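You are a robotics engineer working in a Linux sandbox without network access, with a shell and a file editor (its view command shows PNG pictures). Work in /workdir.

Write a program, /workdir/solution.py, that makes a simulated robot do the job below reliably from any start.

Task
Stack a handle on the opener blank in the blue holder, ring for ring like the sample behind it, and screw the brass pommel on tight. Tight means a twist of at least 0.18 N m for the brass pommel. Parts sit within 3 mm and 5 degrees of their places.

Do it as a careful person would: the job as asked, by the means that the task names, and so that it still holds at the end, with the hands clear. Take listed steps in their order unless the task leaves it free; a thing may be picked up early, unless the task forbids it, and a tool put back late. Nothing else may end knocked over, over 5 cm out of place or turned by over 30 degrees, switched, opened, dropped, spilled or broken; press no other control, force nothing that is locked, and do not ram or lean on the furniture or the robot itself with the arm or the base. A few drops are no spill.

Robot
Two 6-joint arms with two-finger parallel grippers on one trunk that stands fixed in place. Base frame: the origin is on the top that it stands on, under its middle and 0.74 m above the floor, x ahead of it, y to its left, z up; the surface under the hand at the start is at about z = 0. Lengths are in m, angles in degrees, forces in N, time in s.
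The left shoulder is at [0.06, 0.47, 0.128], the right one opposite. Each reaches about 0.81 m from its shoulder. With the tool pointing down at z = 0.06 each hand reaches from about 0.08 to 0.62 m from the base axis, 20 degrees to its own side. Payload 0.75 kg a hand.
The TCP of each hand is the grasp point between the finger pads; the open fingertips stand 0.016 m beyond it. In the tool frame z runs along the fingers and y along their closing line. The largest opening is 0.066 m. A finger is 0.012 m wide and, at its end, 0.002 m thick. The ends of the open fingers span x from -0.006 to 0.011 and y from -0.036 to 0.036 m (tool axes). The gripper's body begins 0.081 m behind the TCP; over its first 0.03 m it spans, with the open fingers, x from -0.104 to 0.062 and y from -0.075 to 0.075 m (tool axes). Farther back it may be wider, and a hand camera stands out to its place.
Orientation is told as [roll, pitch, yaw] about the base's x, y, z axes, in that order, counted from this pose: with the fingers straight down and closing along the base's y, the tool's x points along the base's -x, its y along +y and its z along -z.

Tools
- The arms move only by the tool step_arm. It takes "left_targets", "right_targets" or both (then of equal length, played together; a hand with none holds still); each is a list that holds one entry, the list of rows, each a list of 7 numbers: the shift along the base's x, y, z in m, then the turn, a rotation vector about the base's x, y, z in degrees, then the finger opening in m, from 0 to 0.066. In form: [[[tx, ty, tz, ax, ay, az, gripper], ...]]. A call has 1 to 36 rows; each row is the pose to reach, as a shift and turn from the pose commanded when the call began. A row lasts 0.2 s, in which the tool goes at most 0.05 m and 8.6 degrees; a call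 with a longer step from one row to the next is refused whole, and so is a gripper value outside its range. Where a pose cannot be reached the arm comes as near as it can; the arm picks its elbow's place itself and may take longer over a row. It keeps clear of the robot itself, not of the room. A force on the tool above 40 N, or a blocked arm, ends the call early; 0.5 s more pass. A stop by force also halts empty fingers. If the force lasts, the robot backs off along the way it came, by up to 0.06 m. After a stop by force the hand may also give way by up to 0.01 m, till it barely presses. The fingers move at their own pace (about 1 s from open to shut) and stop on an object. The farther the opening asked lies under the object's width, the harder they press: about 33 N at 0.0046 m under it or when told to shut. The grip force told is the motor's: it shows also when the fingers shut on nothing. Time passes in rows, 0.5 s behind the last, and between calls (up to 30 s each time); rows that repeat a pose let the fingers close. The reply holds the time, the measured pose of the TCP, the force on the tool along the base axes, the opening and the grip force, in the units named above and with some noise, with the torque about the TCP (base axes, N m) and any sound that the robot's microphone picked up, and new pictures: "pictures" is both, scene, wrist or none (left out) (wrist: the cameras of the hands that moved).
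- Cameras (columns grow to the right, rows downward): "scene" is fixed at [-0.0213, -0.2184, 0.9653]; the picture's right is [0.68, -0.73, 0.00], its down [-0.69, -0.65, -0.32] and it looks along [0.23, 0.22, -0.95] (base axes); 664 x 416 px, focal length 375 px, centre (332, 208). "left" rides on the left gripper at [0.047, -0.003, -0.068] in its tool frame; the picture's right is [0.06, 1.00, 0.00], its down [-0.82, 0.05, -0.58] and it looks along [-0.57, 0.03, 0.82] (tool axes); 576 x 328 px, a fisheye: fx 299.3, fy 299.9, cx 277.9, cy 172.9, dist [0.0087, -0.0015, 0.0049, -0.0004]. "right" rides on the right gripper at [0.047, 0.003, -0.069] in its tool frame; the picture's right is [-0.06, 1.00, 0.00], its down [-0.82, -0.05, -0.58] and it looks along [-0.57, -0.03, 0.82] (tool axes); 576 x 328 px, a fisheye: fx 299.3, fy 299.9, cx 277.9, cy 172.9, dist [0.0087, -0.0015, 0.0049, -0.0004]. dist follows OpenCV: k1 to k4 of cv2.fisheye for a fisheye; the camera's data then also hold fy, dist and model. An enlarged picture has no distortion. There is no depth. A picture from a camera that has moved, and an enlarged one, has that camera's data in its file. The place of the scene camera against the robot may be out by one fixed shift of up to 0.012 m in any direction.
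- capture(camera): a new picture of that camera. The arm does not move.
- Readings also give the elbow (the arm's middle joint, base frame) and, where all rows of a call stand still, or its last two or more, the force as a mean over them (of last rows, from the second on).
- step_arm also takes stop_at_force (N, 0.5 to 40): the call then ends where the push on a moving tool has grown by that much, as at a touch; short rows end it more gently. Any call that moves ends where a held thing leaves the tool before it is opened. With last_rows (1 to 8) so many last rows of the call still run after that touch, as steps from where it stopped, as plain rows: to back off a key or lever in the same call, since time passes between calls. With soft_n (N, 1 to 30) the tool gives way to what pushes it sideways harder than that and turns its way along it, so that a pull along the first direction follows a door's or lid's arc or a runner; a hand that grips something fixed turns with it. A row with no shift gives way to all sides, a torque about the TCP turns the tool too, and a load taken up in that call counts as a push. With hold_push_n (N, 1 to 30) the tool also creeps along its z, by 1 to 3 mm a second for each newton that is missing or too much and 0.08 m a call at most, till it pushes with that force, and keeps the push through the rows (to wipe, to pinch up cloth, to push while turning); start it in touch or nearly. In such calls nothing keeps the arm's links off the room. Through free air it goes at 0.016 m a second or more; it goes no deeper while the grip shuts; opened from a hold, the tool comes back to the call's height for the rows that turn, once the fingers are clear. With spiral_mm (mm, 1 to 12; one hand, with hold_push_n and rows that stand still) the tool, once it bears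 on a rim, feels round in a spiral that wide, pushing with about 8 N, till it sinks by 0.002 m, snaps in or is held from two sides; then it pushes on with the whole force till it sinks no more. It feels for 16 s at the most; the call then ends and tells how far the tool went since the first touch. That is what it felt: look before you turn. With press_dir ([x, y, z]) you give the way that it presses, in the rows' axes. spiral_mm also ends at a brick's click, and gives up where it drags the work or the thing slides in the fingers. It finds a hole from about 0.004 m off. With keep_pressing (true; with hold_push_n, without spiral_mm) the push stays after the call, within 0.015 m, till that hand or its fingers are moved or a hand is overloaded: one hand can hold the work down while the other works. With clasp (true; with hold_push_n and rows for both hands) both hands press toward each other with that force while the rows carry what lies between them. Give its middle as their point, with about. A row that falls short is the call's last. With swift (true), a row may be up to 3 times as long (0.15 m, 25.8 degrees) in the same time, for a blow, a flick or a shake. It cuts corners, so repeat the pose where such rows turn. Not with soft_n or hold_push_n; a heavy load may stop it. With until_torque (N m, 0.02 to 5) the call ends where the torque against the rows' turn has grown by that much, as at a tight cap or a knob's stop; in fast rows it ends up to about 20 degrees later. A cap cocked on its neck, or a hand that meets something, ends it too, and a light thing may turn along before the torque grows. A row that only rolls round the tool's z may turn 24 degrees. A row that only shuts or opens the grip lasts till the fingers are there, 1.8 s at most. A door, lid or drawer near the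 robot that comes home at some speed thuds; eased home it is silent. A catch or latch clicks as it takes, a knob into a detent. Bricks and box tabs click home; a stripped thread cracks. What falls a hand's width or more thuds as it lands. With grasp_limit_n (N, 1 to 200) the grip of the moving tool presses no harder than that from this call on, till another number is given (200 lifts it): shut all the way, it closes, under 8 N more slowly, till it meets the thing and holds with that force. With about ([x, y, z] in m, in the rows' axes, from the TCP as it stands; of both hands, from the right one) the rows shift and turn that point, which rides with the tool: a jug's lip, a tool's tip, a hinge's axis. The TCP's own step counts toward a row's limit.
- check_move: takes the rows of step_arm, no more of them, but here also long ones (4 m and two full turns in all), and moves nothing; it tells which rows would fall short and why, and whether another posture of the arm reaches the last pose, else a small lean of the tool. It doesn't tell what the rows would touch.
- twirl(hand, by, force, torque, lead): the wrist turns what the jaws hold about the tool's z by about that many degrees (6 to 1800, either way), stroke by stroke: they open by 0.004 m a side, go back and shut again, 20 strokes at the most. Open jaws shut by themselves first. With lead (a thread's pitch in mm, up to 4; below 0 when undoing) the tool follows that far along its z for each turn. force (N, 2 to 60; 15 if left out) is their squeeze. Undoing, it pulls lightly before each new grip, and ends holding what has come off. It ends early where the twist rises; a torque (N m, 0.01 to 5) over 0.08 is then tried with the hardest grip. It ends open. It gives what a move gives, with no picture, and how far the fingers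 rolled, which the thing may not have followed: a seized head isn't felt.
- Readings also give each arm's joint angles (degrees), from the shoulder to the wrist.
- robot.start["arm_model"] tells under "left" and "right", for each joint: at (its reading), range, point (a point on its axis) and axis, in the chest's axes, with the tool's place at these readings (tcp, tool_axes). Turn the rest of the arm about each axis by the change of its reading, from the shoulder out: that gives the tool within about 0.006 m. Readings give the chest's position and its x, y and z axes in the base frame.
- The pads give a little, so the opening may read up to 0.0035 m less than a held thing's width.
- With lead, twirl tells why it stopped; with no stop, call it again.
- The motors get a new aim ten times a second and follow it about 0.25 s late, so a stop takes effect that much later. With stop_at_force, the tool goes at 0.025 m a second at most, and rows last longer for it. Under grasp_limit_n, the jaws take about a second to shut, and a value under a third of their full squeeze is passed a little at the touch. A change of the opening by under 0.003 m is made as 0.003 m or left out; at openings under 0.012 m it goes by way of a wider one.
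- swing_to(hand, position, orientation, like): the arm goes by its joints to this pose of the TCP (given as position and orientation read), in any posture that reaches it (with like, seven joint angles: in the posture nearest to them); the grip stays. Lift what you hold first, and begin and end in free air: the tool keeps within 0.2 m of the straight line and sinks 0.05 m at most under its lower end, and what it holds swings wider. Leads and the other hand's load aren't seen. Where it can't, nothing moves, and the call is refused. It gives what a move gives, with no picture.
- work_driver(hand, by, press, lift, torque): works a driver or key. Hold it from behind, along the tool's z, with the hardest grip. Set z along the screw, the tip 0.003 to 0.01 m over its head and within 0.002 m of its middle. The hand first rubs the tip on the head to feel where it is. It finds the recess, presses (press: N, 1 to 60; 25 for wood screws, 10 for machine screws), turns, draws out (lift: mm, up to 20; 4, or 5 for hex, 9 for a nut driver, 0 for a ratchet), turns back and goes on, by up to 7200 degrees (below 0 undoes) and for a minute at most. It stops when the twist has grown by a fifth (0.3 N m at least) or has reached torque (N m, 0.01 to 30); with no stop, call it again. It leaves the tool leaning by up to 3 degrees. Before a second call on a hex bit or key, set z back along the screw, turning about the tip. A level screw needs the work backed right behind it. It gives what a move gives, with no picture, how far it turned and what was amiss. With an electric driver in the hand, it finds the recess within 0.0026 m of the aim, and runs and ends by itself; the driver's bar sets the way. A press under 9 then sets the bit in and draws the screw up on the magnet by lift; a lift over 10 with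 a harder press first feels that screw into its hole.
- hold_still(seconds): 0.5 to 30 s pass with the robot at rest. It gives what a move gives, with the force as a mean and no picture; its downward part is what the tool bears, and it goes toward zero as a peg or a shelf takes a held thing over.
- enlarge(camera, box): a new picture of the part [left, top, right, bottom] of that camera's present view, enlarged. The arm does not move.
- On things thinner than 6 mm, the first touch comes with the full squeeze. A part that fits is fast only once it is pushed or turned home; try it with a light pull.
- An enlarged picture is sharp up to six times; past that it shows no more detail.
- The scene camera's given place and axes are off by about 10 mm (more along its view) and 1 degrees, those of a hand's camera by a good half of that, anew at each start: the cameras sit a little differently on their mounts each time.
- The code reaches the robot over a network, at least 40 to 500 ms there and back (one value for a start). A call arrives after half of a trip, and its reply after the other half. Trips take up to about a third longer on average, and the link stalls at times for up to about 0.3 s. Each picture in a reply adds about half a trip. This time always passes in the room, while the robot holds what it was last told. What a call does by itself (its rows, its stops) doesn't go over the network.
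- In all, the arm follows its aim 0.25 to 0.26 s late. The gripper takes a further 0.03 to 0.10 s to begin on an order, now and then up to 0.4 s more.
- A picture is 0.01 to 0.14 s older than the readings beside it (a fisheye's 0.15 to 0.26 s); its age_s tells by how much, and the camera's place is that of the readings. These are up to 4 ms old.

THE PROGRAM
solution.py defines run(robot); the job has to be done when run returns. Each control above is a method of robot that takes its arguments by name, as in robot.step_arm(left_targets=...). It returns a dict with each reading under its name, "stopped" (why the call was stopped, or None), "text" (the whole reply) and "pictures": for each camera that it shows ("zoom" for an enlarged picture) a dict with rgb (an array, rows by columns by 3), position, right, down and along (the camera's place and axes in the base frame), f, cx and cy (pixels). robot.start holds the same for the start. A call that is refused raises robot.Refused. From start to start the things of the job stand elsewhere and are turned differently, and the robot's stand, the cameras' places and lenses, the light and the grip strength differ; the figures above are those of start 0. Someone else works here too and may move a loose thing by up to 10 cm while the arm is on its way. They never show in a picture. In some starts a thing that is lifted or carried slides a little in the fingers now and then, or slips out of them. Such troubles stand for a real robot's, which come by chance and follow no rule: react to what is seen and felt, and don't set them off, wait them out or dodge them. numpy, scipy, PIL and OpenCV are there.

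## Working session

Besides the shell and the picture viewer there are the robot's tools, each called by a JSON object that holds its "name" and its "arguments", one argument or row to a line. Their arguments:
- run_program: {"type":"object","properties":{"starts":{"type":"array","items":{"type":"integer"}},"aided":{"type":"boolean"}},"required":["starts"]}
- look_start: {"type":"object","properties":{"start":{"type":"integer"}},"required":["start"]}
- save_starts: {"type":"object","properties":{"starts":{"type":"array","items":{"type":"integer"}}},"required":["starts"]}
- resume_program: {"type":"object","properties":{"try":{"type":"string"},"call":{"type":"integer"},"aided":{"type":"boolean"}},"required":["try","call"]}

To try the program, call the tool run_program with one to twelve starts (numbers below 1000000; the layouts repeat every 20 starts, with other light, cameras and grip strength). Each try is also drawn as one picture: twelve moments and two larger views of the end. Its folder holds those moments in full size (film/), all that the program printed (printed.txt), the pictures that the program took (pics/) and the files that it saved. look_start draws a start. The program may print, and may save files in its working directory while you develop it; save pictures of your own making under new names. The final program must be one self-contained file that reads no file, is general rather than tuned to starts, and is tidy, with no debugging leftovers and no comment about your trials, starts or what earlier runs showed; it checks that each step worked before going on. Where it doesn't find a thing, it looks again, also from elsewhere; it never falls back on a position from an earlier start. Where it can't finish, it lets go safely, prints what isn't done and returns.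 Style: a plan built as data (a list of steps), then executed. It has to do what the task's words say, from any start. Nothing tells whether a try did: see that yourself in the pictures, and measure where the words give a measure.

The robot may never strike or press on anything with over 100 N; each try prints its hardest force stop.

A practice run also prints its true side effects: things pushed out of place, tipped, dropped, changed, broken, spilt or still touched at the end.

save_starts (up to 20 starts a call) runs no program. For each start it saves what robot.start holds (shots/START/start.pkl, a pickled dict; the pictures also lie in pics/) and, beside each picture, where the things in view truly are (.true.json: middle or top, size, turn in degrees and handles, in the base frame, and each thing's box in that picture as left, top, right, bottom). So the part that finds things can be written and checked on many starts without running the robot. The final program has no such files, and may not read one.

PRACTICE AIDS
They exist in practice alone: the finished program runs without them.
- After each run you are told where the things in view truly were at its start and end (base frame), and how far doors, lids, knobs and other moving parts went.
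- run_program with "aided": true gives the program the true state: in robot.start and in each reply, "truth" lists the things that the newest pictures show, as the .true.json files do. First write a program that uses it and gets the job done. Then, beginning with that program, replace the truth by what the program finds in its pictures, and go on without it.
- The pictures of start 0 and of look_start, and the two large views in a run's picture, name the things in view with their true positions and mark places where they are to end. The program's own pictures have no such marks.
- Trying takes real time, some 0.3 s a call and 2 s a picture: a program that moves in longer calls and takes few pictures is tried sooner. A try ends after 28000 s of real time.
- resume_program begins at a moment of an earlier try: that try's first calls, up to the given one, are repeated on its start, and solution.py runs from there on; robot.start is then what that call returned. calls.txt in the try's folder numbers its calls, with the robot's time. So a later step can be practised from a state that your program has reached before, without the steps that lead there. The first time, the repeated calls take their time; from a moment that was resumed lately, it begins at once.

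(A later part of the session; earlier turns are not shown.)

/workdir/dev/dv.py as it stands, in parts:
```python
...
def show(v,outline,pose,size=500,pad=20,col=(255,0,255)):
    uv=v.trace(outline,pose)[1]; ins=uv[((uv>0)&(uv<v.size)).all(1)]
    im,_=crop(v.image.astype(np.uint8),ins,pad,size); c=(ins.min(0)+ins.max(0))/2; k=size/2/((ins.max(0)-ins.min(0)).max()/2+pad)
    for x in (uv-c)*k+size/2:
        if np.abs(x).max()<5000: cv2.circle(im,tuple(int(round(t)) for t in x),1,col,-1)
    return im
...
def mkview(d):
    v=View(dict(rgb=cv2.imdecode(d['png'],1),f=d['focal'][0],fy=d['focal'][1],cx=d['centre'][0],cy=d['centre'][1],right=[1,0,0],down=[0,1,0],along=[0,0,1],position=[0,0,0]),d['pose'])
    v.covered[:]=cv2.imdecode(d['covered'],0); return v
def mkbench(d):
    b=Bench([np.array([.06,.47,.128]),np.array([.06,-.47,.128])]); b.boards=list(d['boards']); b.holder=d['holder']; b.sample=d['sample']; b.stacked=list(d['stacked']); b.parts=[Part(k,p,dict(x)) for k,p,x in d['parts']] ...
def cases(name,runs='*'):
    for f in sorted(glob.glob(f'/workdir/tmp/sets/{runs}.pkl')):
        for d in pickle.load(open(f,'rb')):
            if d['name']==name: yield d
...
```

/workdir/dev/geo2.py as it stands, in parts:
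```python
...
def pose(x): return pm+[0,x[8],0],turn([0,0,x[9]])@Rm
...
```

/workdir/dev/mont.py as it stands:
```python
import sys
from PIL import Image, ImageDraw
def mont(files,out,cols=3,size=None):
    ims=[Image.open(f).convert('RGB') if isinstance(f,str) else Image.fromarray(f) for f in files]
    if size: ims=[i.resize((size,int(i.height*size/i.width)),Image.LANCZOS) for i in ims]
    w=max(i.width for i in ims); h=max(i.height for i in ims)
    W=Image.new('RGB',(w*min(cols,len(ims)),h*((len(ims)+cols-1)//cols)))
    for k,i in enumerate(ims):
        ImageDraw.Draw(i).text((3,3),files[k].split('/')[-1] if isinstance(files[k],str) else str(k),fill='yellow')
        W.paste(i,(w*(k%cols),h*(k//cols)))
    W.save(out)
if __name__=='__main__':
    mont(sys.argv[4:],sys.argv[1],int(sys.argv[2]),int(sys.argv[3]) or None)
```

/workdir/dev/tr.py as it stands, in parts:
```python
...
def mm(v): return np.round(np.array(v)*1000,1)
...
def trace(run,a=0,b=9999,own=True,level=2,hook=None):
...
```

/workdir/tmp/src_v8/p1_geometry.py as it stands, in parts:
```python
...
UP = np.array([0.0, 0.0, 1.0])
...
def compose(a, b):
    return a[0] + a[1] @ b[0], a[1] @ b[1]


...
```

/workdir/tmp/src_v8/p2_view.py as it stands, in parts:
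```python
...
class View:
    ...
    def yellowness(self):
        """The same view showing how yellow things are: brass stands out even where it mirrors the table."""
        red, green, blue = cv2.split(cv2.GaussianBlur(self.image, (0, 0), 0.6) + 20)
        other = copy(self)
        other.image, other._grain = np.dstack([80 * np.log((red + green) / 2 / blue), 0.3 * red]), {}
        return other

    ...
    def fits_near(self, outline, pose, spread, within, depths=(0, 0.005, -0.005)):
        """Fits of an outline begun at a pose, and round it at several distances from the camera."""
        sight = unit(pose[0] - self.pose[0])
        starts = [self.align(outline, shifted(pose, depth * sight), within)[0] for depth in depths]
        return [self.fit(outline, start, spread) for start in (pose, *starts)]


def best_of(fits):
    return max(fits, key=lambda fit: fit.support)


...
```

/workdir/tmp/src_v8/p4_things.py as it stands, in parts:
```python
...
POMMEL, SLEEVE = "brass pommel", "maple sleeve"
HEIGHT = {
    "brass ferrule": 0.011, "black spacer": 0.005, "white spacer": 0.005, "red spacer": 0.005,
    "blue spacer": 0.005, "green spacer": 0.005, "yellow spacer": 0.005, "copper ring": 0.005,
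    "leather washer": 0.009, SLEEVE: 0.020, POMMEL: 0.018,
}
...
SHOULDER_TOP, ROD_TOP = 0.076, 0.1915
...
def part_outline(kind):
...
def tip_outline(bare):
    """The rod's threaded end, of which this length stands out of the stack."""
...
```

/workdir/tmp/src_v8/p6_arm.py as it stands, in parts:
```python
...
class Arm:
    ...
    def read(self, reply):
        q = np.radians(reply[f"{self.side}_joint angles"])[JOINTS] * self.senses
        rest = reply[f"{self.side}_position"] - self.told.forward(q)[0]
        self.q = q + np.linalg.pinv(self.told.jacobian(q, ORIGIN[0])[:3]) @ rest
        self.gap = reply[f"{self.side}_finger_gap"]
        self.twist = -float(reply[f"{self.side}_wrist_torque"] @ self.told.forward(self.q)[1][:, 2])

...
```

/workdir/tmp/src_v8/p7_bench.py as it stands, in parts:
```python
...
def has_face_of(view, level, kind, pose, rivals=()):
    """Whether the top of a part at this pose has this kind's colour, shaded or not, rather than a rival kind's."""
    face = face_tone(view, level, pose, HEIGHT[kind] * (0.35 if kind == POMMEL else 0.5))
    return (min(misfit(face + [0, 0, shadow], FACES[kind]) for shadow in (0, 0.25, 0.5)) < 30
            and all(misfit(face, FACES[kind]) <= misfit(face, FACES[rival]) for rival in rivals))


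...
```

{"name": "run_program", "arguments": {
  "starts": [49,52,37,38,39]
}}

```text
start 49: the program ran to its end; ended at 558 s after 368 calls; force stops 0; side effects: none; picture: runs/032_start49/film.png
truly, at the start (base frame, m): brass ferrule middle [0.328, 0.186, 0.023], turned -126.0 degrees; black spacer middle [0.128, -0.174, 0.02], turned -86.0 degrees; red spacer middle [0.247, 0.173, 0.02], turned -126.0 degrees; white spacer middle [0.194, -0.286, 0.02], turned -86.0 degrees; leather washer middle [0.409, 0.199, 0.022], turned -126.0 degrees; leather washer middle [0.136, -0.29, 0.022], turned -86.0 degrees; copper ring middle [0.315, 0.267, 0.02], turned -126.0 degrees; maple sleeve middle [0.139, -0.061, 0.01], turned 167.0 degrees; copper ring middle [0.186, -0.17, 0.02], turned -86.0 degrees; leather washer middle [0.342, 0.105, 0.022], turned -126.0 degrees; leather washer middle [0.244, -0.166, 0.022], turned -86.0 degrees; white spacer middle [0.132, -0.232, 0.02], turned -86.0 degrees; blue spacer middle [0.362, 0.233, 0.02], turned -126.0 degrees; black spacer middle [0.375, 0.152, 0.02], turned -126.0 degrees; brass pommel middle [0.206, -0.249, 0.018], turned 126.0 degrees; opener blank middle [0.25, 0.0, 0.1], turned -90.0 degrees
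truly, at the end (base frame, m): brass ferrule middle [0.25, 0.0, 0.082], turned -97.0 degrees; black spacer middle [0.25, 0.0, 0.18], turned -116.0 degrees; red spacer middle [0.25, 0.0, 0.094], turned -89.0 degrees; white spacer middle [0.25, 0.0, 0.17], turned -95.0 degrees; leather washer middle [0.25, 0.0, 0.154], turned -90.0 degrees; leather washer middle [0.25, 0.0, 0.106], turned -110.0 degrees; copper ring middle [0.25, 0.0, 0.147], turned -106.0 degrees; maple sleeve middle [0.25, 0.0, 0.135], turned 133.0 degrees; copper ring middle [0.25, 0.0, 0.122], turned -110.0 degrees; leather washer middle [0.25, 0.0, 0.163], turned -69.0 degrees; leather washer middle [0.25, 0.0, 0.115], turned -93.0 degrees; white spacer middle [0.25, 0.0, 0.099], turned -113.0 degrees; blue spacer middle [0.25, 0.0, 0.175], turned -115.0 degrees; black spacer middle [0.25, 0.0, 0.089], turned -78.0 degrees; brass pommel middle [0.25, 0.0, 0.192], turned -162.0 degrees; yellow spacer middle [0.251, -0.283, 0.02], turned -86.0 degrees
DBG twists [0.0, 0.09, 0.15, 0.11, 0.07]
tighten the pommel: the twist rose to only 0.15 N m
DBG twists [0.0, 0.04, 0.1, 0.15, 0.2, 0.22, 0.21, 0.23, 0.27, 0.26, 0.27, 0.27, 0.21]
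DBG lean [ 0.2 -0.  -4. ] [1.1 0.3 1.9]
The handle is stacked and its pommel is tight.

start 52: the program ran to its end; ended at 615 s after 381 calls; force stops 0; side effects: none; picture: runs/032_start52/film.png
truly, at the start (base frame, m): brass ferrule middle [0.334, 0.242, 0.023], turned -60.0 degrees; black spacer middle [0.243, -0.089, 0.02], turned -90.0 degrees; red spacer middle [0.313, 0.162, 0.02], turned -60.0 degrees; white spacer middle [0.301, -0.205, 0.02], turned -90.0 degrees; leather washer middle [0.355, 0.321, 0.022], turned -60.0 degrees; leather washer middle [0.243, -0.205, 0.022], turned -90.0 degrees; copper ring middle [0.255, 0.263, 0.02], turned -60.0 degrees; maple sleeve middle [0.267, -0.269, 0.01], turned -133.0 degrees; copper ring middle [0.301, -0.089, 0.02], turned -90.0 degrees; leather washer middle [0.414, 0.221, 0.022], turned -60.0 degrees; leather washer middle [0.359, -0.09, 0.022], turned -90.0 degrees; white spacer middle [0.243, -0.147, 0.02], turned -90.0 degrees; blue spacer middle [0.305, 0.292, 0.02], turned -60.0 degrees; black spacer middle [0.384, 0.271, 0.02], turned -60.0 degrees; brass pommel middle [0.317, -0.161, 0.018], turned -103.0 degrees; green spacer middle [0.284, 0.213, 0.02], turned -60.0 degrees
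truly, at the end (base frame, m): brass ferrule middle [0.3, 0.05, 0.082], turned -31.0 degrees; black spacer middle [0.3, 0.05, 0.18], turned -115.0 degrees; red spacer middle [0.3, 0.05, 0.094], turned -24.0 degrees; white spacer middle [0.3, 0.05, 0.17], turned -25.0 degrees; leather washer middle [0.3, 0.05, 0.115], turned -11.0 degrees; leather washer middle [0.3, 0.05, 0.106], turned -103.0 degrees; copper ring middle [0.3, 0.05, 0.122], turned -30.0 degrees; maple sleeve middle [0.3, 0.05, 0.135], turned -60.0 degrees; copper ring middle [0.3, 0.05, 0.147], turned -106.0 degrees; leather washer middle [0.3, 0.05, 0.163], turned -42.0 degrees; leather washer middle [0.3, 0.05, 0.154], turned -25.0 degrees; white spacer middle [0.3, 0.05, 0.099], turned -110.0 degrees; blue spacer middle [0.3, 0.05, 0.175], turned -35.0 degrees; black spacer middle [0.3, 0.05, 0.089], turned -30.0 degrees; brass pommel middle [0.3, 0.05, 0.192], turned -138.0 degrees; left ring board middle [0.335, 0.242, 0.011], turned -60.0 degrees
screw the pommel down: the hand doesn't come to rest round the pommel
DBG twists [0.0, 0.04, 0.15, 0.2, 0.24, 0.23, 0.23, 0.25, 0.23, 0.19]
tighten the pommel: the twist rose to only 0.25 N m
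DBG twists [0.0, 0.02, 0.16, 0.28]
DBG lean [ 0.   0.5 -3.4] [ 0.4 -0.4  2.4]
The handle is stacked and its pommel is tight.

start 37: the program ran to its end; ended at 657 s after 343 calls; force stops 0; side effects: none; picture: runs/032_start37/film.png
truly, at the start (base frame, m): brass ferrule middle [0.293, 0.323, 0.023], turned -125.0 degrees; black spacer middle [0.225, 0.0, 0.02], turned -98.0 degrees; red spacer middle [0.212, 0.309, 0.02], turned -125.0 degrees; white spacer middle [0.265, -0.123, 0.02], turned -98.0 degrees; leather washer middle [0.373, 0.338, 0.022], turned -125.0 degrees; leather washer middle [0.208, -0.114, 0.022], turned -98.0 degrees; copper ring middle [0.278, 0.404, 0.02], turned -125.0 degrees; maple sleeve middle [0.313, -0.218, 0.01], turned -171.0 degrees; copper ring middle [0.282, -0.008, 0.02], turned -98.0 degrees; leather washer middle [0.307, 0.243, 0.022], turned -125.0 degrees; leather washer middle [0.34, -0.016, 0.022], turned -98.0 degrees; white spacer middle [0.217, -0.057, 0.02], turned -98.0 degrees; blue spacer middle [0.326, 0.371, 0.02], turned -125.0 degrees; black spacer middle [0.34, 0.29, 0.02], turned -125.0 degrees; brass pommel middle [0.274, -0.065, 0.026], turned -98.0 degrees; green spacer middle [0.245, 0.356, 0.02], turned -125.0 degrees
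truly, at the end (base frame, m): brass ferrule middle [0.25, 0.1, 0.082], turned -109.0 degrees; black spacer middle [0.25, 0.1, 0.18], turned -152.0 degrees; red spacer middle [0.25, 0.1, 0.094], turned -96.0 degrees; white spacer middle [0.25, 0.1, 0.099], turned -109.0 degrees; leather washer middle [0.25, 0.1, 0.106], turned -129.0 degrees; leather washer middle [0.25, 0.1, 0.154], turned -114.0 degrees; copper ring middle [0.25, 0.1, 0.122], turned -125.0 degrees; maple sleeve middle [0.25, 0.1, 0.135], turned -141.0 degrees; copper ring middle [0.25, 0.1, 0.147], turned -147.0 degrees; leather washer middle [0.25, 0.1, 0.115], turned -100.0 degrees; leather washer middle [0.25, 0.1, 0.163], turned -71.0 degrees; white spacer middle [0.25, 0.1, 0.17], turned -115.0 degrees; blue spacer middle [0.25, 0.1, 0.175], turned -127.0 degrees; black spacer middle [0.25, 0.1, 0.089], turned -115.0 degrees; brass pommel middle [0.25, 0.1, 0.192], turned 60.0 degrees; green spacer middle [0.242, 0.357, 0.02], turned -125.0 degrees
DBG twists [0.0, 0.06, 0.09, 0.06, 0.08, 0.17, 0.22, 0.24, 0.26, 0.28]
DBG lean [-0.2 -0.3 -2.5] [ 0.2 -0.3  3.3]
The handle is stacked and its pommel is tight.

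start 38: the program ran to its end; ended at 1033 s after 568 calls; force stops 0; side effects: none; picture: runs/032_start38/film.png
truly, at the start (base frame, m): brass ferrule middle [0.114, 0.21, 0.023], turned -72.0 degrees; black spacer middle [0.158, -0.181, 0.02], turned -80.0 degrees; red spacer middle [0.077, 0.137, 0.02], turned -72.0 degrees; white spacer middle [0.236, -0.285, 0.02], turned -80.0 degrees; leather washer middle [0.152, 0.283, 0.022], turned -72.0 degrees; leather washer middle [0.179, -0.295, 0.022], turned -80.0 degrees; copper ring middle [0.041, 0.248, 0.02], turned -72.0 degrees; maple sleeve middle [0.122, -0.092, 0.01], turned -1.0 degrees; copper ring middle [0.216, -0.171, 0.02], turned -80.0 degrees; leather washer middle [0.187, 0.172, 0.022], turned -72.0 degrees; leather washer middle [0.273, -0.16, 0.022], turned -80.0 degrees; white spacer middle [0.169, -0.238, 0.02], turned -80.0 degrees; blue spacer middle [0.097, 0.265, 0.02], turned -72.0 degrees; black spacer middle [0.17, 0.228, 0.02], turned -72.0 degrees; brass pommel middle [0.241, -0.242, 0.018], turned 150.0 degrees; yellow spacer middle [0.293, -0.275, 0.02], turned -80.0 degrees
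truly, at the end (base frame, m): brass ferrule middle [0.2, 0.0, 0.082], turned -11.0 degrees; leather washer middle [0.2, 0.0, 0.154], turned -31.0 degrees; leather washer middle [0.2, 0.0, 0.163], turned -35.0 degrees; blue spacer middle [0.2, 0.001, 0.175], turned -16.0 degrees; black spacer middle [0.2, 0.0, 0.089], turned -35.0 degrees; brass pommel middle [0.2, 0.0, 0.195], turned 37.0 degrees; yellow spacer middle [0.293, -0.275, 0.02], turned -80.0 degrees; right ring board middle [0.226, -0.229, 0.011], turned -80.0 degrees; left ring board middle [0.115, 0.211, 0.011], turned -72.0 degrees
start the pommel on the rod: the brass pommel caught on the rod's end
start the pommel on the rod: the pommel didn't stay on the rod
start the pommel on the rod: no brass pommel is found within reach
start the pommel on the rod: no brass pommel is found within reach
start the pommel on the rod: no brass pommel is found within reach
start the pommel on the rod: no brass pommel is found within reach
start the pommel on the rod: no brass pommel is found within reach
Not done: start the pommel on the rod; screw the pommel down; tighten the pommel; leave the handle upright; compare the handle with the sample

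start 39: the program ran to its end; ended at 616 s after 364 calls; force stops 0; side effects: none; picture: runs/032_start39/film.png
truly, at the start (base frame, m): brass ferrule middle [0.11, 0.187, 0.023], turned -116.0 degrees; black spacer middle [0.094, -0.13, 0.02], turned -95.0 degrees; red spacer middle [0.033, 0.159, 0.02], turned -116.0 degrees; white spacer middle [0.141, -0.251, 0.02], turned -95.0 degrees; leather washer middle [0.188, 0.214, 0.022], turned -116.0 degrees; leather washer middle [0.083, -0.246, 0.022], turned -95.0 degrees; copper ring middle [0.083, 0.264, 0.02], turned -116.0 degrees; maple sleeve middle [0.386, -0.015, 0.01], turned 72.0 degrees; copper ring middle [0.152, -0.136, 0.02], turned -95.0 degrees; leather washer middle [0.137, 0.109, 0.022], turned -116.0 degrees; leather washer middle [0.21, -0.141, 0.022], turned -95.0 degrees; white spacer middle [0.089, -0.188, 0.02], turned -95.0 degrees; blue spacer middle [0.135, 0.239, 0.02], turned -116.0 degrees; black spacer middle [0.162, 0.162, 0.02], turned -116.0 degrees; brass pommel middle [0.158, -0.175, 0.018], turned 161.0 degrees; yellow spacer middle [0.199, -0.257, 0.02], turned -95.0 degrees
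truly, at the end (base frame, m): brass ferrule middle [0.2, 0.0, 0.082], turned -64.0 degrees; black spacer middle [0.2, 0.0, 0.18], turned -132.0 degrees; red spacer middle [0.2, 0.0, 0.094], turned -44.0 degrees; white spacer middle [0.2, 0.0, 0.17], turned -114.0 degrees; leather washer middle [0.2, 0.0, 0.154], turned -77.0 degrees; leather washer middle [0.2, 0.0, 0.115], turned -131.0 degrees; copper ring middle [0.2, 0.0, 0.147], turned -62.0 degrees; maple sleeve middle [0.2, 0.0, 0.135], turned 165.0 degrees; copper ring middle [0.2, 0.0, 0.122], turned -118.0 degrees; leather washer middle [0.2, 0.0, 0.163], turned -32.0 degrees; leather washer middle [0.2, 0.0, 0.106], turned -108.0 degrees; white spacer middle [0.2, 0.0, 0.099], turned -130.0 degrees; blue spacer middle [0.2, 0.0, 0.175], turned -74.0 degrees; black spacer middle [0.2, 0.0, 0.089], turned -79.0 degrees; brass pommel middle [0.2, 0.0, 0.192], turned -63.0 degrees; yellow spacer middle [0.199, -0.256, 0.02], turned -95.0 degrees
DBG twists [0.0, 0.11, 0.2, 0.23, 0.27, 0.27, 0.3]
DBG lean [-0.2  0.3 -3.3] [-0.1 -0.5  3.1]
The handle is stacked and its pommel is tight.
```

```bash
cd /workdir/dev; cat tr.py pv.py lg.py collect.py; grep -n enlarge ../runs/032_start38/calls.txt | sed -n 40,70p
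```

```text
"""tr.py RUN from to : replay the run's own solution with a trace"""
from dv import *
import types,io,contextlib
def module(run,own=True):
    d=sorted(glob.glob(f'/workdir/runs/{run}*/log.pkl'),key=len)[0][:-8]
    src=open(d+'/solution.py').read() if own else ''.join(open(f).read() for f in sorted(glob.glob('/workdir/src/p*.py')))
    if 'import pickle as _pk' in src: src=src[:src.index('import pickle as _pk')]
    src=src.replace("    job = Job(robot)","    global job; job = Job(robot)")
    M=types.ModuleType('m'); sys.modules['m']=M; exec(compile(src,d+'/solution.py','exec'),M.__dict__); return M
def mm(v): return np.round(np.array(v)*1000,1)
def wrap(o,n,after=None,before=None):
    f=getattr(o,n)
    def g(*a,**k):
        s=before and before(*a,**k)
        r=f(*a,**k)
        if after: after(r,s,*a,**k)
        return r
    setattr(o,n,g)
def trace(run,a=0,b=9999,own=True,level=2,hook=None):
    M=module(run,own); L=load(run); R=Replay(L[:b+1])
    def P(*x,**k):
        if R.i>=a: print(f'[{R.i} t{next(L[j][2]["t"] for j in range(min(R.i,len(L)-1),-1,-1) if "t" in L[j][2]):.0f}]',*x)
    M.print=lambda *x:P('!!',*x); M.P=P; M.R=R
    if level>1: wrap(M.Arm,'play',lambda r,s,arm,path,*x,**k:P(' play',arm.side[0],len(path),'err',mm(arm.tool[0]-arm.linkage.forward(path[-1])[0]),'dq',np.degrees(arm.q-path[-1]).round(2),'move',np.degrees(path[-1]-s).round(2)),lambda arm,*x,**k:arm.q)
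    wrap(M.Arm,'settle',lambda r,s,arm,goal,pt,*x:P('settle',r,mm(arm.miss(goal,pt))))
    wrap(M.Job,'inspect',lambda r,s,J,arm,p:P('inspect',arm.side[0],r.kind,mm(r.pose[0]),'tilt %.0f'%degrees_between(r.axis,UP),'drift',mm(arm.drift)))
    wrap(M.Job,'pick',None,lambda J,g,*x:P('PICK',g.arm.side[0],g.part.kind,mm(g.part.pose[0]),'cost %.2f'%g.cost,'tilt %.0f'%degrees_between(-g.pose[1][:,2],UP),'mid',mm(place(invert(g.pose),g.part.pose[0])),'tilts',getattr(g,'tilts',x)))
    wrap(M.Job,'measure_load',lambda r,s,J,arm,v:P('load',mm(arm.load.pose[0]),arm.load.axis.round(2),'was',mm(s.pose[0]),s.axis.round(2)),lambda J,arm,v:arm.load)
    wrap(M.Job,'measure_tip',lambda r,s,J,*x:P('tip',mm(J.rod_end(x[0]) if hasattr(J,'rod_end') else J.bench.tip)))
    wrap(M.Job,'set_down',None,lambda J,arm,*x:P('SET DOWN',arm.side))
    wrap(M.Job,'search',None,lambda J,*x,**k:P('SEARCH',x,k))
    if hasattr(M.Job,'look_closer'): wrap(M.Job,'look_closer',None,lambda J,*x,**k:P('CLOSER',mm(x[0]),x[1]))
    if hook: hook(M,P)
    try: M.run(R)
    except End as e: print('End',e)
    return M,L
if __name__=='__main__':
    A=sys.argv[2:]; trace(sys.argv[1],int(A[0]) if A else 0,int(A[1]) if A[1:] else 9999,level=int(A[2]) if A[2:] else 2)
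"""pv.py RUN:i,j,k ... : raw pictures by call number"""
from dv import *
ims=[]
for arg in sys.argv[1:]:
    run,idx=arg.split(':'); L=load(run)
    for i in map(int,idx.split(',')):
        for c,p in (L[i][2].get('pictures') or {}).items():
            im=p['rgb'].copy(); cv2.putText(im,f'{run[4:]} {i}',(5,25),0,.8,(255,0,255),2); ims.append(im)
mont(ims,'/workdir/tmp/m.png',4 if len(ims)>6 else 3,450 if len(ims)>6 else 560)
from dv import *
L=load(sys.argv[1]); a=int(sys.argv[2]); b=int(sys.argv[3]) if len(sys.argv)>3 else 9999; side='left'
for i,(n,k,r) in enumerate(L):
    for h in('left','right'):
        if h+'_targets' in k or k.get('hand')==h: side=h
    if not a<=i<=b: continue
    if 't' not in r or side+'_position' not in r: print(i,n,str(r.get('refused',''))); continue
    rows=k.get(side+'_targets',[[]])[0]
    print(i,n[:5],side[0],'%.1f'%r['t'],len(rows),np.round(np.array(r[side+'_position'])*1000,1),np.round(r[side+'_orientation']).astype(int),'F',np.round(r[side+'_contact_force']).astype(int),'gap %.1f g%.0f'%(r[side+'_finger_gap']*1000,r[side+'_gripper_force']),r['stopped'] or '',[x for x in r['text'].split('\n') if 'sound' in x.lower() or 'heard' in x.lower()])
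"""collect.py RUN... : store the inputs of the perception calls in tmp/sets/RUN.pkl"""
from tr import *
import copy,os
os.makedirs('/workdir/tmp/sets',exist_ok=True)
def slim(v): return dict(png=cv2.imencode('.png',v.image.astype(np.uint8))[1],focal=v.focal,centre=v.centre,pose=v.pose,covered=cv2.imencode('.png',v.covered)[1])
def bench(b): return dict(boards=list(b.boards),holder=b.holder,sample=b.sample,stacked=list(b.stacked),parts=[(p.kind,p.pose,dict(p.doubt)) for p in b.parts])
for run in sys.argv[1:]:
    D=[]
    def hook(M,P):
        last={}
        wrap(M.Arm,'look',lambda r,s,arm,*x:last.update(v=slim(r),i=M.R.i))
        def rec(name,**k): D.append(dict(name=name,run=run,i=M.R.i,**k)); return D[-1]
        f0=M.Job.inspect
        def insp(J,arm,part):
            d=dict(kind=part.kind,pose=part.pose,level=arm.level,bench=bench(J.bench),drift=arm.drift,out=None)
            try: r=f0(J,arm,part); d['out']=(shifted(r.pose,arm.drift)); return r
            finally: rec('inspect',view=last['v'],**d)
        M.Job.inspect=insp
        f1=M.Job.measure_tip
        def tip(J,arm,v):
            d=dict(view=slim(v),tip=J.rod_end(arm),bench=bench(J.bench),side=arm.side,first=arm.rod_drift is None,level=arm.level,out=None)
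            try: f1(J,arm,v); d['out']=J.rod_end(arm)
            finally: rec('tip',**d)
        M.Job.measure_tip=tip
        f2=M.Job.measure_load
        def ld(J,arm,v):
            d=dict(view=slim(v),kind=arm.load.kind,pose=arm.load.pose,tool=arm.tool,level=arm.level,out=None)
            try: f2(J,arm,v); d['out']=arm.load.pose
            finally: rec('load',**d)
        M.Job.measure_load=ld
        wrap(M.Job,'note_parts',None,lambda J,arm,v,pt,sought=None:rec('note',view=slim(v),point=pt,sought=sought,level=arm.level,bench=bench(J.bench)))
        wrap(M,'tops_stack',lambda r,s,v,level,kind,top,*x:rec('tops',view=slim(v),level=level,kind=kind,top=top if isinstance(top,np.ndarray) else top.holder[0]+top.stack_top*UP+(x[0] if x else 0),out=r,stacked=list(M.job.bench.stacked),holder=M.job.bench.holder,side=not x and not isinstance(top,np.ndarray) or isinstance(top,np.ndarray) and norm(v.pose[0]-top)>.17))
        wrap(M,'read_handle',lambda r,s,v,pose,*x:rec('handle',view=slim(v),pose=pose,out=r))
        if hasattr(M.Job,'find_pommel'): wrap(M.Job,'find_pommel',lambda r,s,J,arm:rec('pommel',view=last['v'],pose=s,out=J.pommel,level=arm.level),lambda J,arm:J.pommel)
    with contextlib.redirect_stdout(io.StringIO()): trace(run,9999,9999,level=0,hook=hook)
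    pickle.dump(D,open(f'/workdir/tmp/sets/{run}.pkl','wb')); print(run,len(D))
132:132 198.4 s enlarge
138:138 207.2 s enlarge
141:141 210.7 s enlarge
144:144 214.2 s enlarge
147:147 217.8 s enlarge
149:149 220.8 s enlarge
155:155 229.7 s enlarge
158:158 233.4 s enlarge
161:161 236.7 s enlarge
165:165 246.1 s enlarge
167:167 249.2 s enlarge
173:173 259.0 s enlarge
177:177 263.3 s enlarge
180:180 266.0 s enlarge
183:183 270.5 s enlarge
185:185 273.8 s enlarge
191:191 283.4 s enlarge
195:195 287.7 s enlarge
198:198 290.8 s enlarge
201:201 294.6 s enlarge
203:203 297.8 s enlarge
209:209 307.0 s enlarge
212:212 310.5 s enlarge
215:215 313.4 s enlarge
219:219 321.8 s enlarge
221:221 324.9 s enlarge
227:227 334.7 s enlarge
231:231 339.3 s enlarge
234:234 341.6 s enlarge
238:238 350.6 s enlarge
240:240 353.6 s enlarge
```

View /workdir/runs/032_start38/film.png

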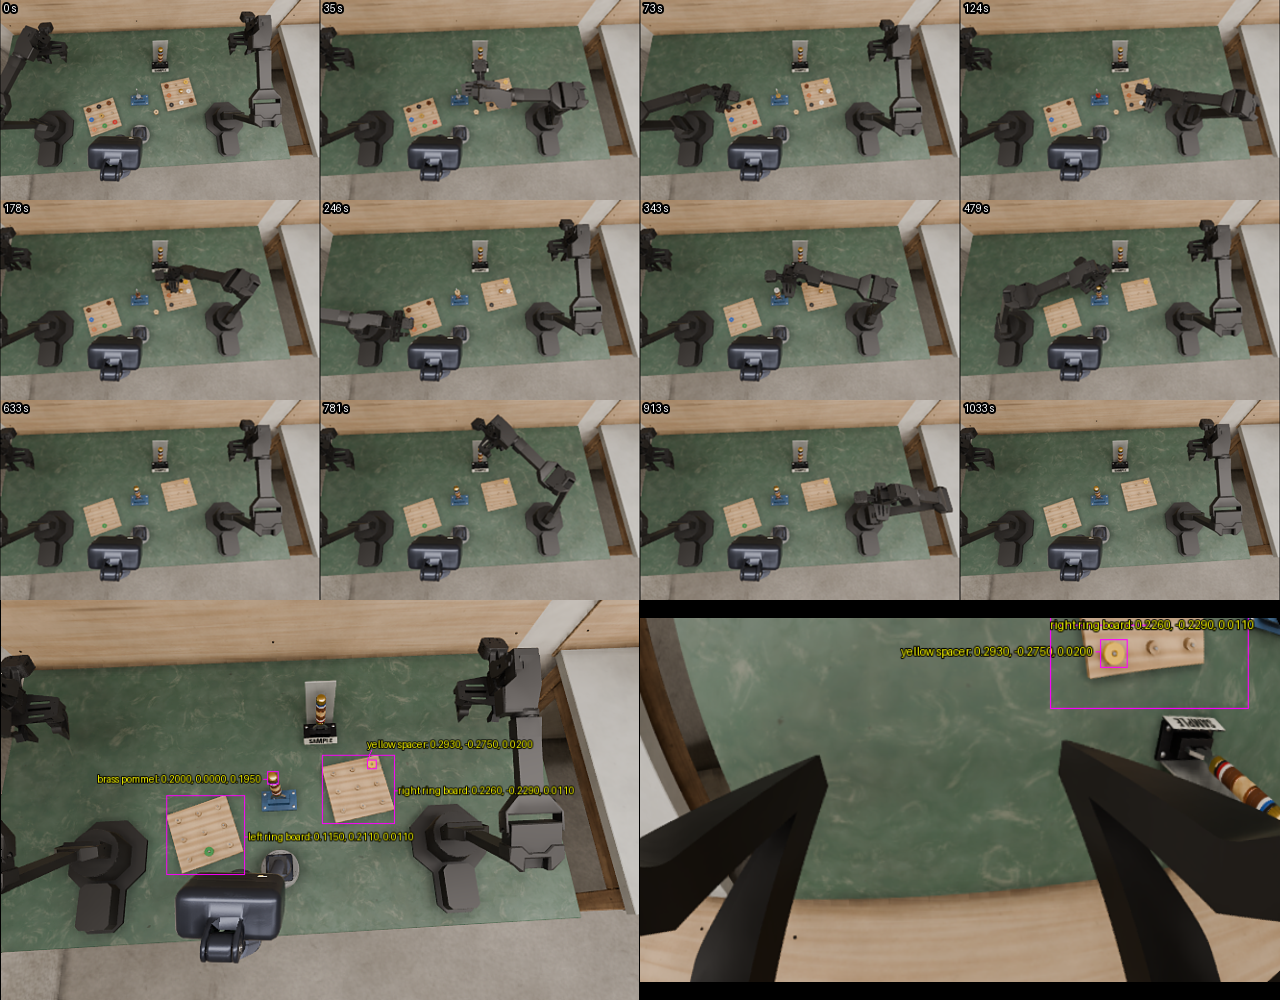

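```bash
cd /workdir/dev; export OMP_NUM_THREADS=1; (python3 collect.py 032_start49 032_start52 032_start37 032_start39 > ../tmp/c.txt 2>&1 &) ; python3 tr.py 032_start38 285 335 2 | cut -c1-220; python3 lg.py 032_start38 296 332
```

```text
[285 t425]  play r 19 err [-1.1  2.1  0.9] dq [ 0.57 -0.15 -0.06 -0.02  0.21  0.2 ] move [-63.12 -64.57  35.85   0.69  27.45 -38.  ]
[286 t429]  play l 17 err [-1.   0.4  0.3] dq [-0.07  0.03 -0.12 -0.02  0.4  -0.05] move [-63.43  64.06 -34.97  -0.89 -29.86   1.35]
[287 t429] inspect l brass pommel [305.2   1.1   9. ] tilt 0 drift [4.2 5.4 4.6]
[288 t431]  play l 7 err [-0.3  0.8 -1.5] dq [ 0.01  0.07  0.17  0.   -0.01  0.17] move [  0.84  -0.99   0.94   0.02  -0.26 -35.17]
[289 t431] inspect l brass pommel [305.2   1.1   9. ] tilt 0 drift [3.5 6.6 4.9]
[290 t433]  play l 6 err [0.1 0.8 0.3] dq [ 0.09  0.04 -0.15 -0.11  0.39  0.08] move [-0.02  1.63  3.21 -0.   -5.07 -0.18]
[290 t433] settle True [0.1 0.9 0.3]
[291 t434]  play l 1 err [ 0.   0.5 -0. ] dq [ 0.04  0.1  -0.19 -0.03  0.34 -0.02] move [-0.09  0.    0.46  0.11 -0.86 -0.08]
[293 t437]  play l 5 err [-0.5  0.8 -3. ] dq [-0.07  0.49 -0.3   0.18  0.49 -0.11] move [ 0.   -1.93 -2.45 -0.    4.38  0.01]
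[294 t441]  play l 17 err [-0.5  0.6 -2. ] dq [ 0.08  0.13  0.17 -0.28  0.15  0.13] move [ -8.66 -14.58 -10.07  -0.32  23.78 -93.13]
[295 t441] load [1.  0.9 8.8] [-0.  0. -1.] was [ 0.8 -0.   8.5] [ 0.  0. -1.]
[295 t441] tip [208.9   5.6 198.5]
[296 t444]  play l 6 err [-0.9  1.5 -0.9] dq [ 0.   -0.34  0.74 -0.12 -0.23 -0.11] move [-1.78  2.82 -3.06  0.33 -0.18 -1.49]
[297 t444]  play l 1 err [ 0.2  1.2 -0.7] dq [-0.02  0.04  0.06  0.21  0.28 -0.01] move [-0.    0.   -0.17  0.12 -0.31  0.11]
[298 t445]  play l 1 err [-0.2 -1.3  0.3] dq [-0.1  -0.06  0.04  0.08 -0.4  -0.01] move [ 0.02  0.   -0.13 -0.21 -0.21  0.01]
[299 t446]  play l 1 err [-0.4  0.7 -1.1] dq [-0.01 -0.01  0.22 -0.03  0.07 -0.01] move [ 0.1   0.    0.06 -0.08  0.31  0.01]
[299 t446] settle True [-0.5  0.9 -1.1]
[300 t448]  play l 5 err [ 0.6  0.7 -0.3] dq [ 0.13  0.09 -0.09 -0.11  0.26 -0.01] move [ 0.01 -0.12  2.2   0.03 -2.03  0.01]
[301 t448] load [3.2 0.9 7. ] [ 0.18  0.01 -0.98] was [1.  0.9 8.8] [-0.  0. -1.]
[302 t450]  play l 6 err [ 0.4  0.8 -2.7] dq [ 0.11  0.01  0.52 -0.09 -0.15  0.01] move [ 0.    1.29 -6.98 -0.    5.69 -0.01]
[302 t450] !! start the pommel on the rod: the brass pommel caught on the rod's end
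[302 t450] SET DOWN left
[303 t455]  play l 21 err [-0.7  1.4 -1.1] dq [ 0.06  0.08  0.15 -0.08  0.18 -0.36] move [ 15.91  -5.78  45.42   0.96 -30.02 129.06]
[304 t456]  play l 5 err [-1.   0.7 -0.9] dq [-0.17  0.2  -0.06  0.24  0.35 -0.31] move [-0.06  2.09  1.45  0.09 -3.95  0.31]
[305 t458]  play l 5 err [-1.1  1.2  4. ] dq [-0.04 -0.43 -0.11 -0.    0.9   0.21] move [ 0.17  0.59  0.51 -0.23 -1.58  0.29]
[307 t461]  play l 5 err [-1.3  1.  -1.6] dq [-0.08  0.09  0.24  0.03  0.02 -0.05] move [-0.09 -2.07 -4.01 -0.06  6.09  0.05]
[307 t461] PICK l brass pommel [285.2 142.8   9. ] cost 0.72 tilt 0 mid [ 1.5  0.  10. ] tilts [0]
[308 t462]  play l 4 err [-0.4  1.3 -1.2] dq [ 0.02 -0.    0.28  0.1  -0.12  0.15] move [  0.27  -7.96  11.6   -1.26 -14.46   0.65]
[309 t462] inspect l brass pommel [285.2 142.8   9. ] tilt 0 drift [-0.4 -0.4  3.5]
[310 t465]  play l 7 err [-1.1 -0.3  0.9] dq [-0.09 -0.06 -0.1  -0.15  0.3  -0.06] move [-0.22 -0.35 -0.51 -0.1   0.7  35.66]
[311 t465] inspect l brass pommel [285.2 142.8   9. ] tilt 0 drift [-0.8 -0.8  3.6]
[312 t467]  play l 6 err [-0.7  0.5  0.2] dq [-0.12 -0.12  0.14  0.19  0.03 -0.27] move [-0.01  3.35  2.36  0.15 -5.84 -0.03]
[312 t467] settle True [-0.7  0.5  0.2]
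[313 t468]  play l 1 err [-0.5  1.8 -1.4] dq [0.05 0.14 0.1  0.07 0.25 0.03] move [ 0.12  0.33 -0.02 -0.19 -0.36  0.27]
[315 t470]  play l 5 err [-0.1  0.2 -1.8] dq [-0.    0.36 -0.15 -0.    0.18  0.  ] move [ 0.   -3.04 -2.01  0.    5.04 -0.  ]
[316 t476]  play l 23 err [-1.6  0.5 -1.9] dq [-0.15 -0.01  0.38 -0.04  0.01 -0.14] move [ -14.83    9.95  -51.84   -0.05   41.34 -149.06]
[317 t476] load [-0.4  0.9 10. ] [-0. -0. -1.] was [ 0.7 -0.   8.7] [ 0. -0. -1.]
[317 t476] tip [207.4  -4.3 204.5]
[318 t479]  play l 10 err [-0.5  0.3  2.5] dq [-0.12  0.09 -0.65  0.18  0.59  0.04] move [-2.16  4.93 -7.57  0.12  2.29 -1.64]
[319 t480]  play l 1 err [-0.   0.6 -2.1] dq [ 0.03 -0.01  0.44 -0.04 -0.12 -0.06] move [ 0.12  0.    0.49 -0.18 -0.45 -0.04]
[319 t480] settle True [-0.1  0.7 -2.1]
[320 t482]  play l 6 err [0.1 1.  1.8] dq [ 0.02 -0.14 -0.13  0.06  0.29 -0.06] move [-0.03 -0.87  3.3   0.04 -2.82  0.06]
[321 t482] load [0.5 0.7 8.9] [ 0. -0. -1.] was [-0.4  0.9 10. ] [-0. -0. -1.]
[326 t498]  play l 5 err [-0.3  0.1 -0.2] dq [ 0.01 -0.35  0.64 -0.1  -0.54 -0.3 ] move [ 0.    0.52 -2.42  0.    1.91  0.  ]
[329 t501]  play l 6 err [-0.3  0.6 -0.2] dq [-0.01 -0.23  0.45 -0.   -0.18  0.  ] move [ 0.    2.44 -9.13 -0.    6.69 -0.  ]
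[329 t501] !! start the pommel on the rod: the pommel didn't stay on the rod
[329 t501] SEARCH ('brass pommel',) {'thorough': True}
[331 t509]  play l 31 err [-0.1  1.5  0. ] dq [-0.02 -0.18  0.25  0.17  0.08 -0.33] move [  4.61 -20.3   41.04   0.03 -20.3  198.33]
[333 t513]  play l 12 err [ 0.   0.  -2.2] dq [-0.03 -0.05  0.5   0.07 -0.34  0.15] move [-16.67   1.23 -19.16  -0.17  17.78 -86.35]
[335 t518]  play l 19 err [-0.   0.9  0.2] dq [ 0.13 -0.35  0.58 -0.21 -0.25 -0.24] move [ 26.62  18.75 -30.4   -0.07  11.54 146.44]
End 336 enlarge
296 step_ l 443.6 6 [198.5   2.1 216.7] [ 0  1 55] F [  4 -11   3] gap 25.0 g32  []
297 step_ l 444.4 1 [199.5   1.9 216.9] [ 0  1 55] F [ 0  0 -3] gap 25.0 g34  []
298 step_ l 445.1 1 [199.1  -0.6 217.9] [ 0  1 55] F [ 2 -5  0] gap 25.0 g33  []
299 step_ l 446.1 1 [198.9   1.5 216.5] [ 0  1 55] F [ 0 -3 -2] gap 25.0 g33  []
300 step_ l 447.7 5 [199.9   1.4 205.8] [ 0  1 55] F [  4 -12   3] gap 25.0 g33  []
301 enlarge 
302 step_ l 449.9 6 [200.4   2.1 228. ] [ 1  1 55] F [-4 13 -7] gap 25.0 g33  []
303 step_ l 454.9 22 [279.4 132.3  46.5] [  0  10 -57] F [ 0 -2  2] gap 25.0 g33  []
304 step_ l 456.5 5 [279.1 131.7  22.7] [  0  10 -57] F [0 0 2] gap 25.0 g33  []
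305 step_ l 458.1 5 [279.  132.2  19.6] [  0  10 -58] F [-1  0 13] gap 25.0 g33  []
306 step_ l 459.1 1 [283.1 134.4  17.1] [  0  10 -57] F [ 3  0 16] gap 41.3 g0  []
307 step_ l 460.6 5 [284.7 129.6  49.8] [  0  10 -58] F [ 0  1 -6] gap 41.9 g0  []
308 step_ l 462.3 5 [278.3 136.4  50.3] [ -1   0 -58] F [ 2 -3  3] gap 41.9 g0  []
309 enlarge 
310 step_ l 464.8 8 [276.3 134.2  55.9] [  0  -1 -93] F [ 2 -2 -4] gap 41.9 g0  []
311 enlarge 
312 step_ l 466.9 6 [276.3 134.7  22.4] [  0  -1 -93] F [ 2 -3  3] gap 41.9 g0  []
313 step_ l 467.6 1 [276.5 136.   18.8] [  0   0 -93] F [-3  4  3] gap 41.9 g0  []
314 step_ l 468.8 1 [277.5 135.   18.9] [  0  -1 -93] F [-1  2  6] gap 24.7 g34  []
315 step_ l 470.4 5 [277.3 135.   47. ] [ -1   0 -93] F [ 0  1 -6] gap 24.7 g33  []
316 step_ l 476.0 25 [208.5  12.4 228.1] [ 0  1 40] F [  5 -14   5] gap 24.7 g33  []
317 enlarge 
318 step_ l 479.0 10 [196.2 -10.2 227.2] [ 0  1 40] F [  3 -13   5] gap 24.7 g33  []
319 step_ l 479.8 1 [196.7  -9.9 222.6] [ 0  1 40] F [  5 -16   6] gap 24.7 g33  []
320 step_ l 481.5 6 [196.8  -9.5 215.1] [ 0  1 40] F [  3 -12   6] gap 24.7 g33  []
321 enlarge 
322 step_ l 491.8 31 [196.4  -8.3 212.5] [  1   0 124] F [ 3 -9  2] gap 24.7 g33  []
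323 step_ l 492.8 1 [196.6  -8.5 213.1] [  1   0 123] F [ 0  4 -5] gap 39.5 g0  []
324 step_ l 496.4 15 [196.9  -8.7 215.3] [ 1  1 88] F [ 2 -6  1] gap 39.5 g0  []
325 enlarge 
326 step_ l 498.1 5 [196.6  -8.6 223.1] [ 1  1 88] F [-4 12 -6] gap 39.5 g0  []
327 enlarge 
328 step_ l 499.1 1 [196.6  -8.7 223.2] [ 1  1 88] F [-4 11 -6] gap 39.5 g0  []
329 step_ l 500.9 6 [196.4  -8.2 247.9] [ 0  1 88] F [-4 15 -8] gap 39.5 g0  []
330 step_ l 506.1 22 [207.2  54.2 253.5] [ -1  -1 -60] F [ 2 -6  3] gap 65.5 g0  []
331 step_ l 508.8 11 [207.3  76.6 200.1] [   0   -1 -105] F [ 3 -9  3] gap 65.5 g0  []
332 enlarge 
```

```bash
cd /workdir/dev; python3 pv.py 032_start38:295,301,317,321,325,327
```

```text
(no output)
```

View /workdir/tmp/m.png

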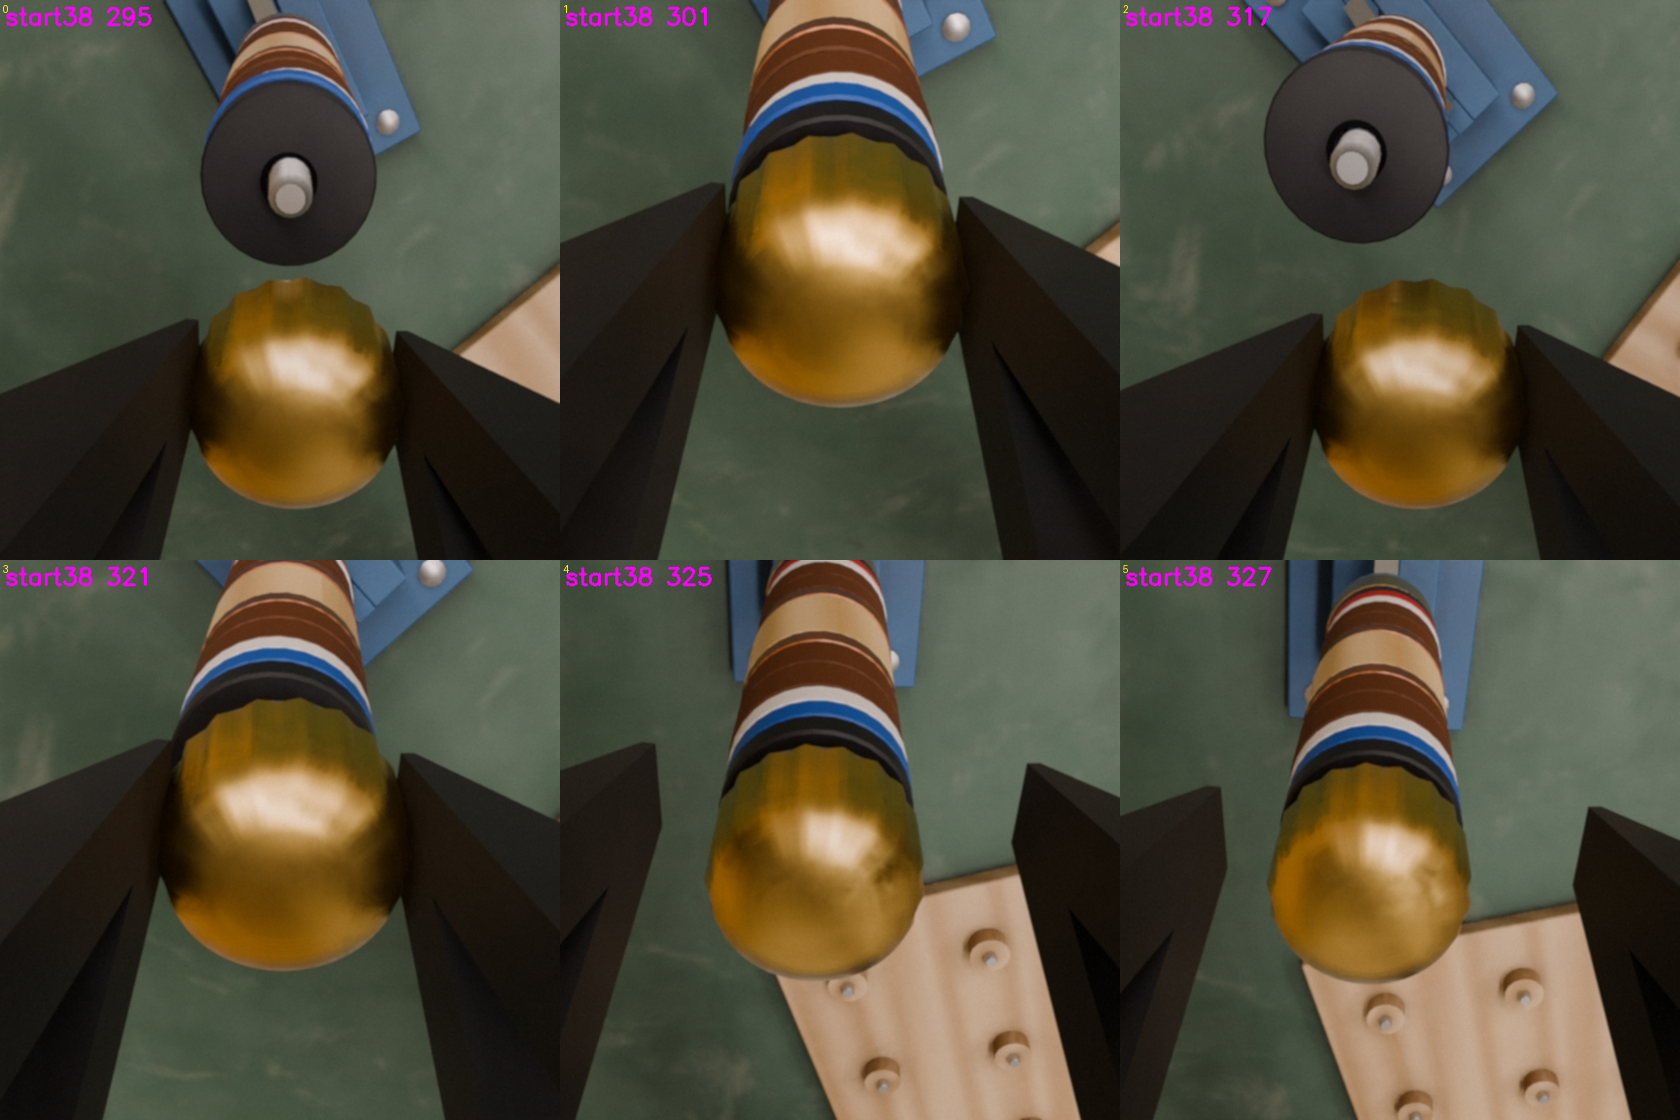

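```bash
cd /workdir/dev; export OMP_NUM_THREADS=1; python3 - <<'EOF'
from tr import *
import sys
sys.argv=['x','032_start38']
src=open('collect.py').read().replace("trace(run,9999,9999,level=0,hook=hook)","trace(run,9999,340,level=0,hook=hook)")
exec(src)
EOF
cat > d16.py <<'EOF'
from dv import *
ims=[]
for d in cases('tip','032_start38'):
    v=mkview(d['view']); b=mkbench(d['bench'])
    print(d['i'],d['side'],'expected',mm(d['tip']),'out',mm(d['out']) if d['out'] is not None else None,'cam',mm(v.pose[0]))
    if d['i']>280:
        k=b.stacked[-1]; mid=d['out']+(b.stack_top-HEIGHT[k]/2-ROD_TOP)*UP
        f=best_of(v.fits_near(part_outline(k),(mid,np.eye(3)),[.01]*3+[.05]*3,.008,(0,.005,-.005,.01,-.01)))
        print('   ring says tip',mm(f.pose[0]-(b.stack_top-HEIGHT[k]/2-ROD_TOP)*f.pose[1][:,2]),f.pose[1][:,2].round(3),f.support)
        ims+=[show(v,part_outline(k),f.pose,400,60),show(v,tip_outline(ROD_TOP-b.stack_top),(d['out'],np.eye(3)),400,60)]
for d in cases('pommel','032_start38'):
    v=mkview(d['view']); print(d['i'],'expected',mm(d['pose']),'cam',mm(v.pose[0]))
    fs=v.yellowness.fits_near(part_outline(POMMEL),(d['pose'],np.eye(3)),[.005,.005,.002]+[.001]*3,.015,(0,.002,-.002,.005,-.005,.01,-.01,.015))
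    for f in fs: print('    ',mm(f.pose[0]),round(f.support,2),has_face_of(v,d['level'],POMMEL,f.pose))
    ims+=[show(v,part_outline(POMMEL),best_of(fs).pose,400,160),show(v,part_outline(POMMEL),(d['pose'],np.eye(3)),400,160)]
for d in cases('load','032_start38'):
    if d['i']>290: ims.append(show(mkview(d['view']),part_outline(POMMEL),compose(d['tool'],d['out']),400,60))
mont(ims,'/workdir/tmp/m.png',4)
EOF
python3 d16.py
```

```text
032_start38 107
32 left expected [206.3   1.6 191.5] out [211.    7.2 196.4] cam [169.2  54.8 279.1]
49 left expected [211.    7.2 196.4] out [209.5   7.9 196.2] cam [175.1  58.7 275.8]
67 left expected [209.5   7.9 196.2] out [211.    7.9 196.4] cam [174.2  60.6 279.5]
86 right expected [206.3   1.6 191.5] out [206.8   1.1 192.3] cam [199.8 -58.2 277.1]
103 right expected [206.8   1.1 192.3] out [206.9   1.4 192.1] cam [200.9 -52.5 267.8]
121 right expected [206.9   1.4 192.1] out [207.    1.5 192.1] cam [201.5 -51.3 267.3]
138 right expected [207.    1.5 192.1] out [207.1   1.3 192. ] cam [201.  -52.8 268.1]
155 right expected [207.1   1.3 192. ] out [207.2   1.7 192.2] cam [200.5 -50.3 275. ]
173 left expected [211.    7.9 196.4] out [210.9   7.9 196.4] cam [175.   59.7 275.8]
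191 left expected [210.9   7.9 196.4] out [211.1   7.9 196.3] cam [175.   61.5 282.5]
209 left expected [211.1   7.9 196.3] out [211.1   8.  196.4] cam [175.6  58.8 278.8]
227 right expected [207.2   1.7 192.2] out [207.1   0.9 192.8] cam [199.9 -53.9 274.2]
246 left expected [211.1   8.  196.4] out [211.3   7.6 196.2] cam [174.1  60.  274.9]
264 right expected [207.1   0.9 192.8] out [207.2   1.  192.9] cam [201.2 -53.7 269.4]
295 left expected [211.3   7.6 196.2] out [208.9   5.6 198.5] cam [195.5 -20.1 296.7]
   ring says tip [209.6   6.3 196.4] [ 0.022 -0.008  1.   ] 0.7569767483988771
317 left expected [208.9   5.6 198.5] out [207.4  -4.3 204.5] cam [184.9 -17.2 299.3]
   ring says tip [208.2  -4.4 203.4] [ 0.05  -0.061  0.997] 0.7075728342261298
327 expected [207.   -4.1 208.7] cam [210.6 -51.7 294.8]
     [206.7  -3.6 208.1] 0.24 True
     [209.2  -1.6 209.4] 0.35 True
     [209.1  -0.8 208.6] 0.33 True
     [208.9  -2.1 210.5] 0.35 True
     [210.7  -0.8 208.5] 0.33 True
     [209.   -2.4 211. ] 0.36 True
     [210.3   5.6 200.2] 0.69 True
     [213.1  -6.4 219.2] 0.41 True
     [210.3   5.6 200.1] 0.68 True
```

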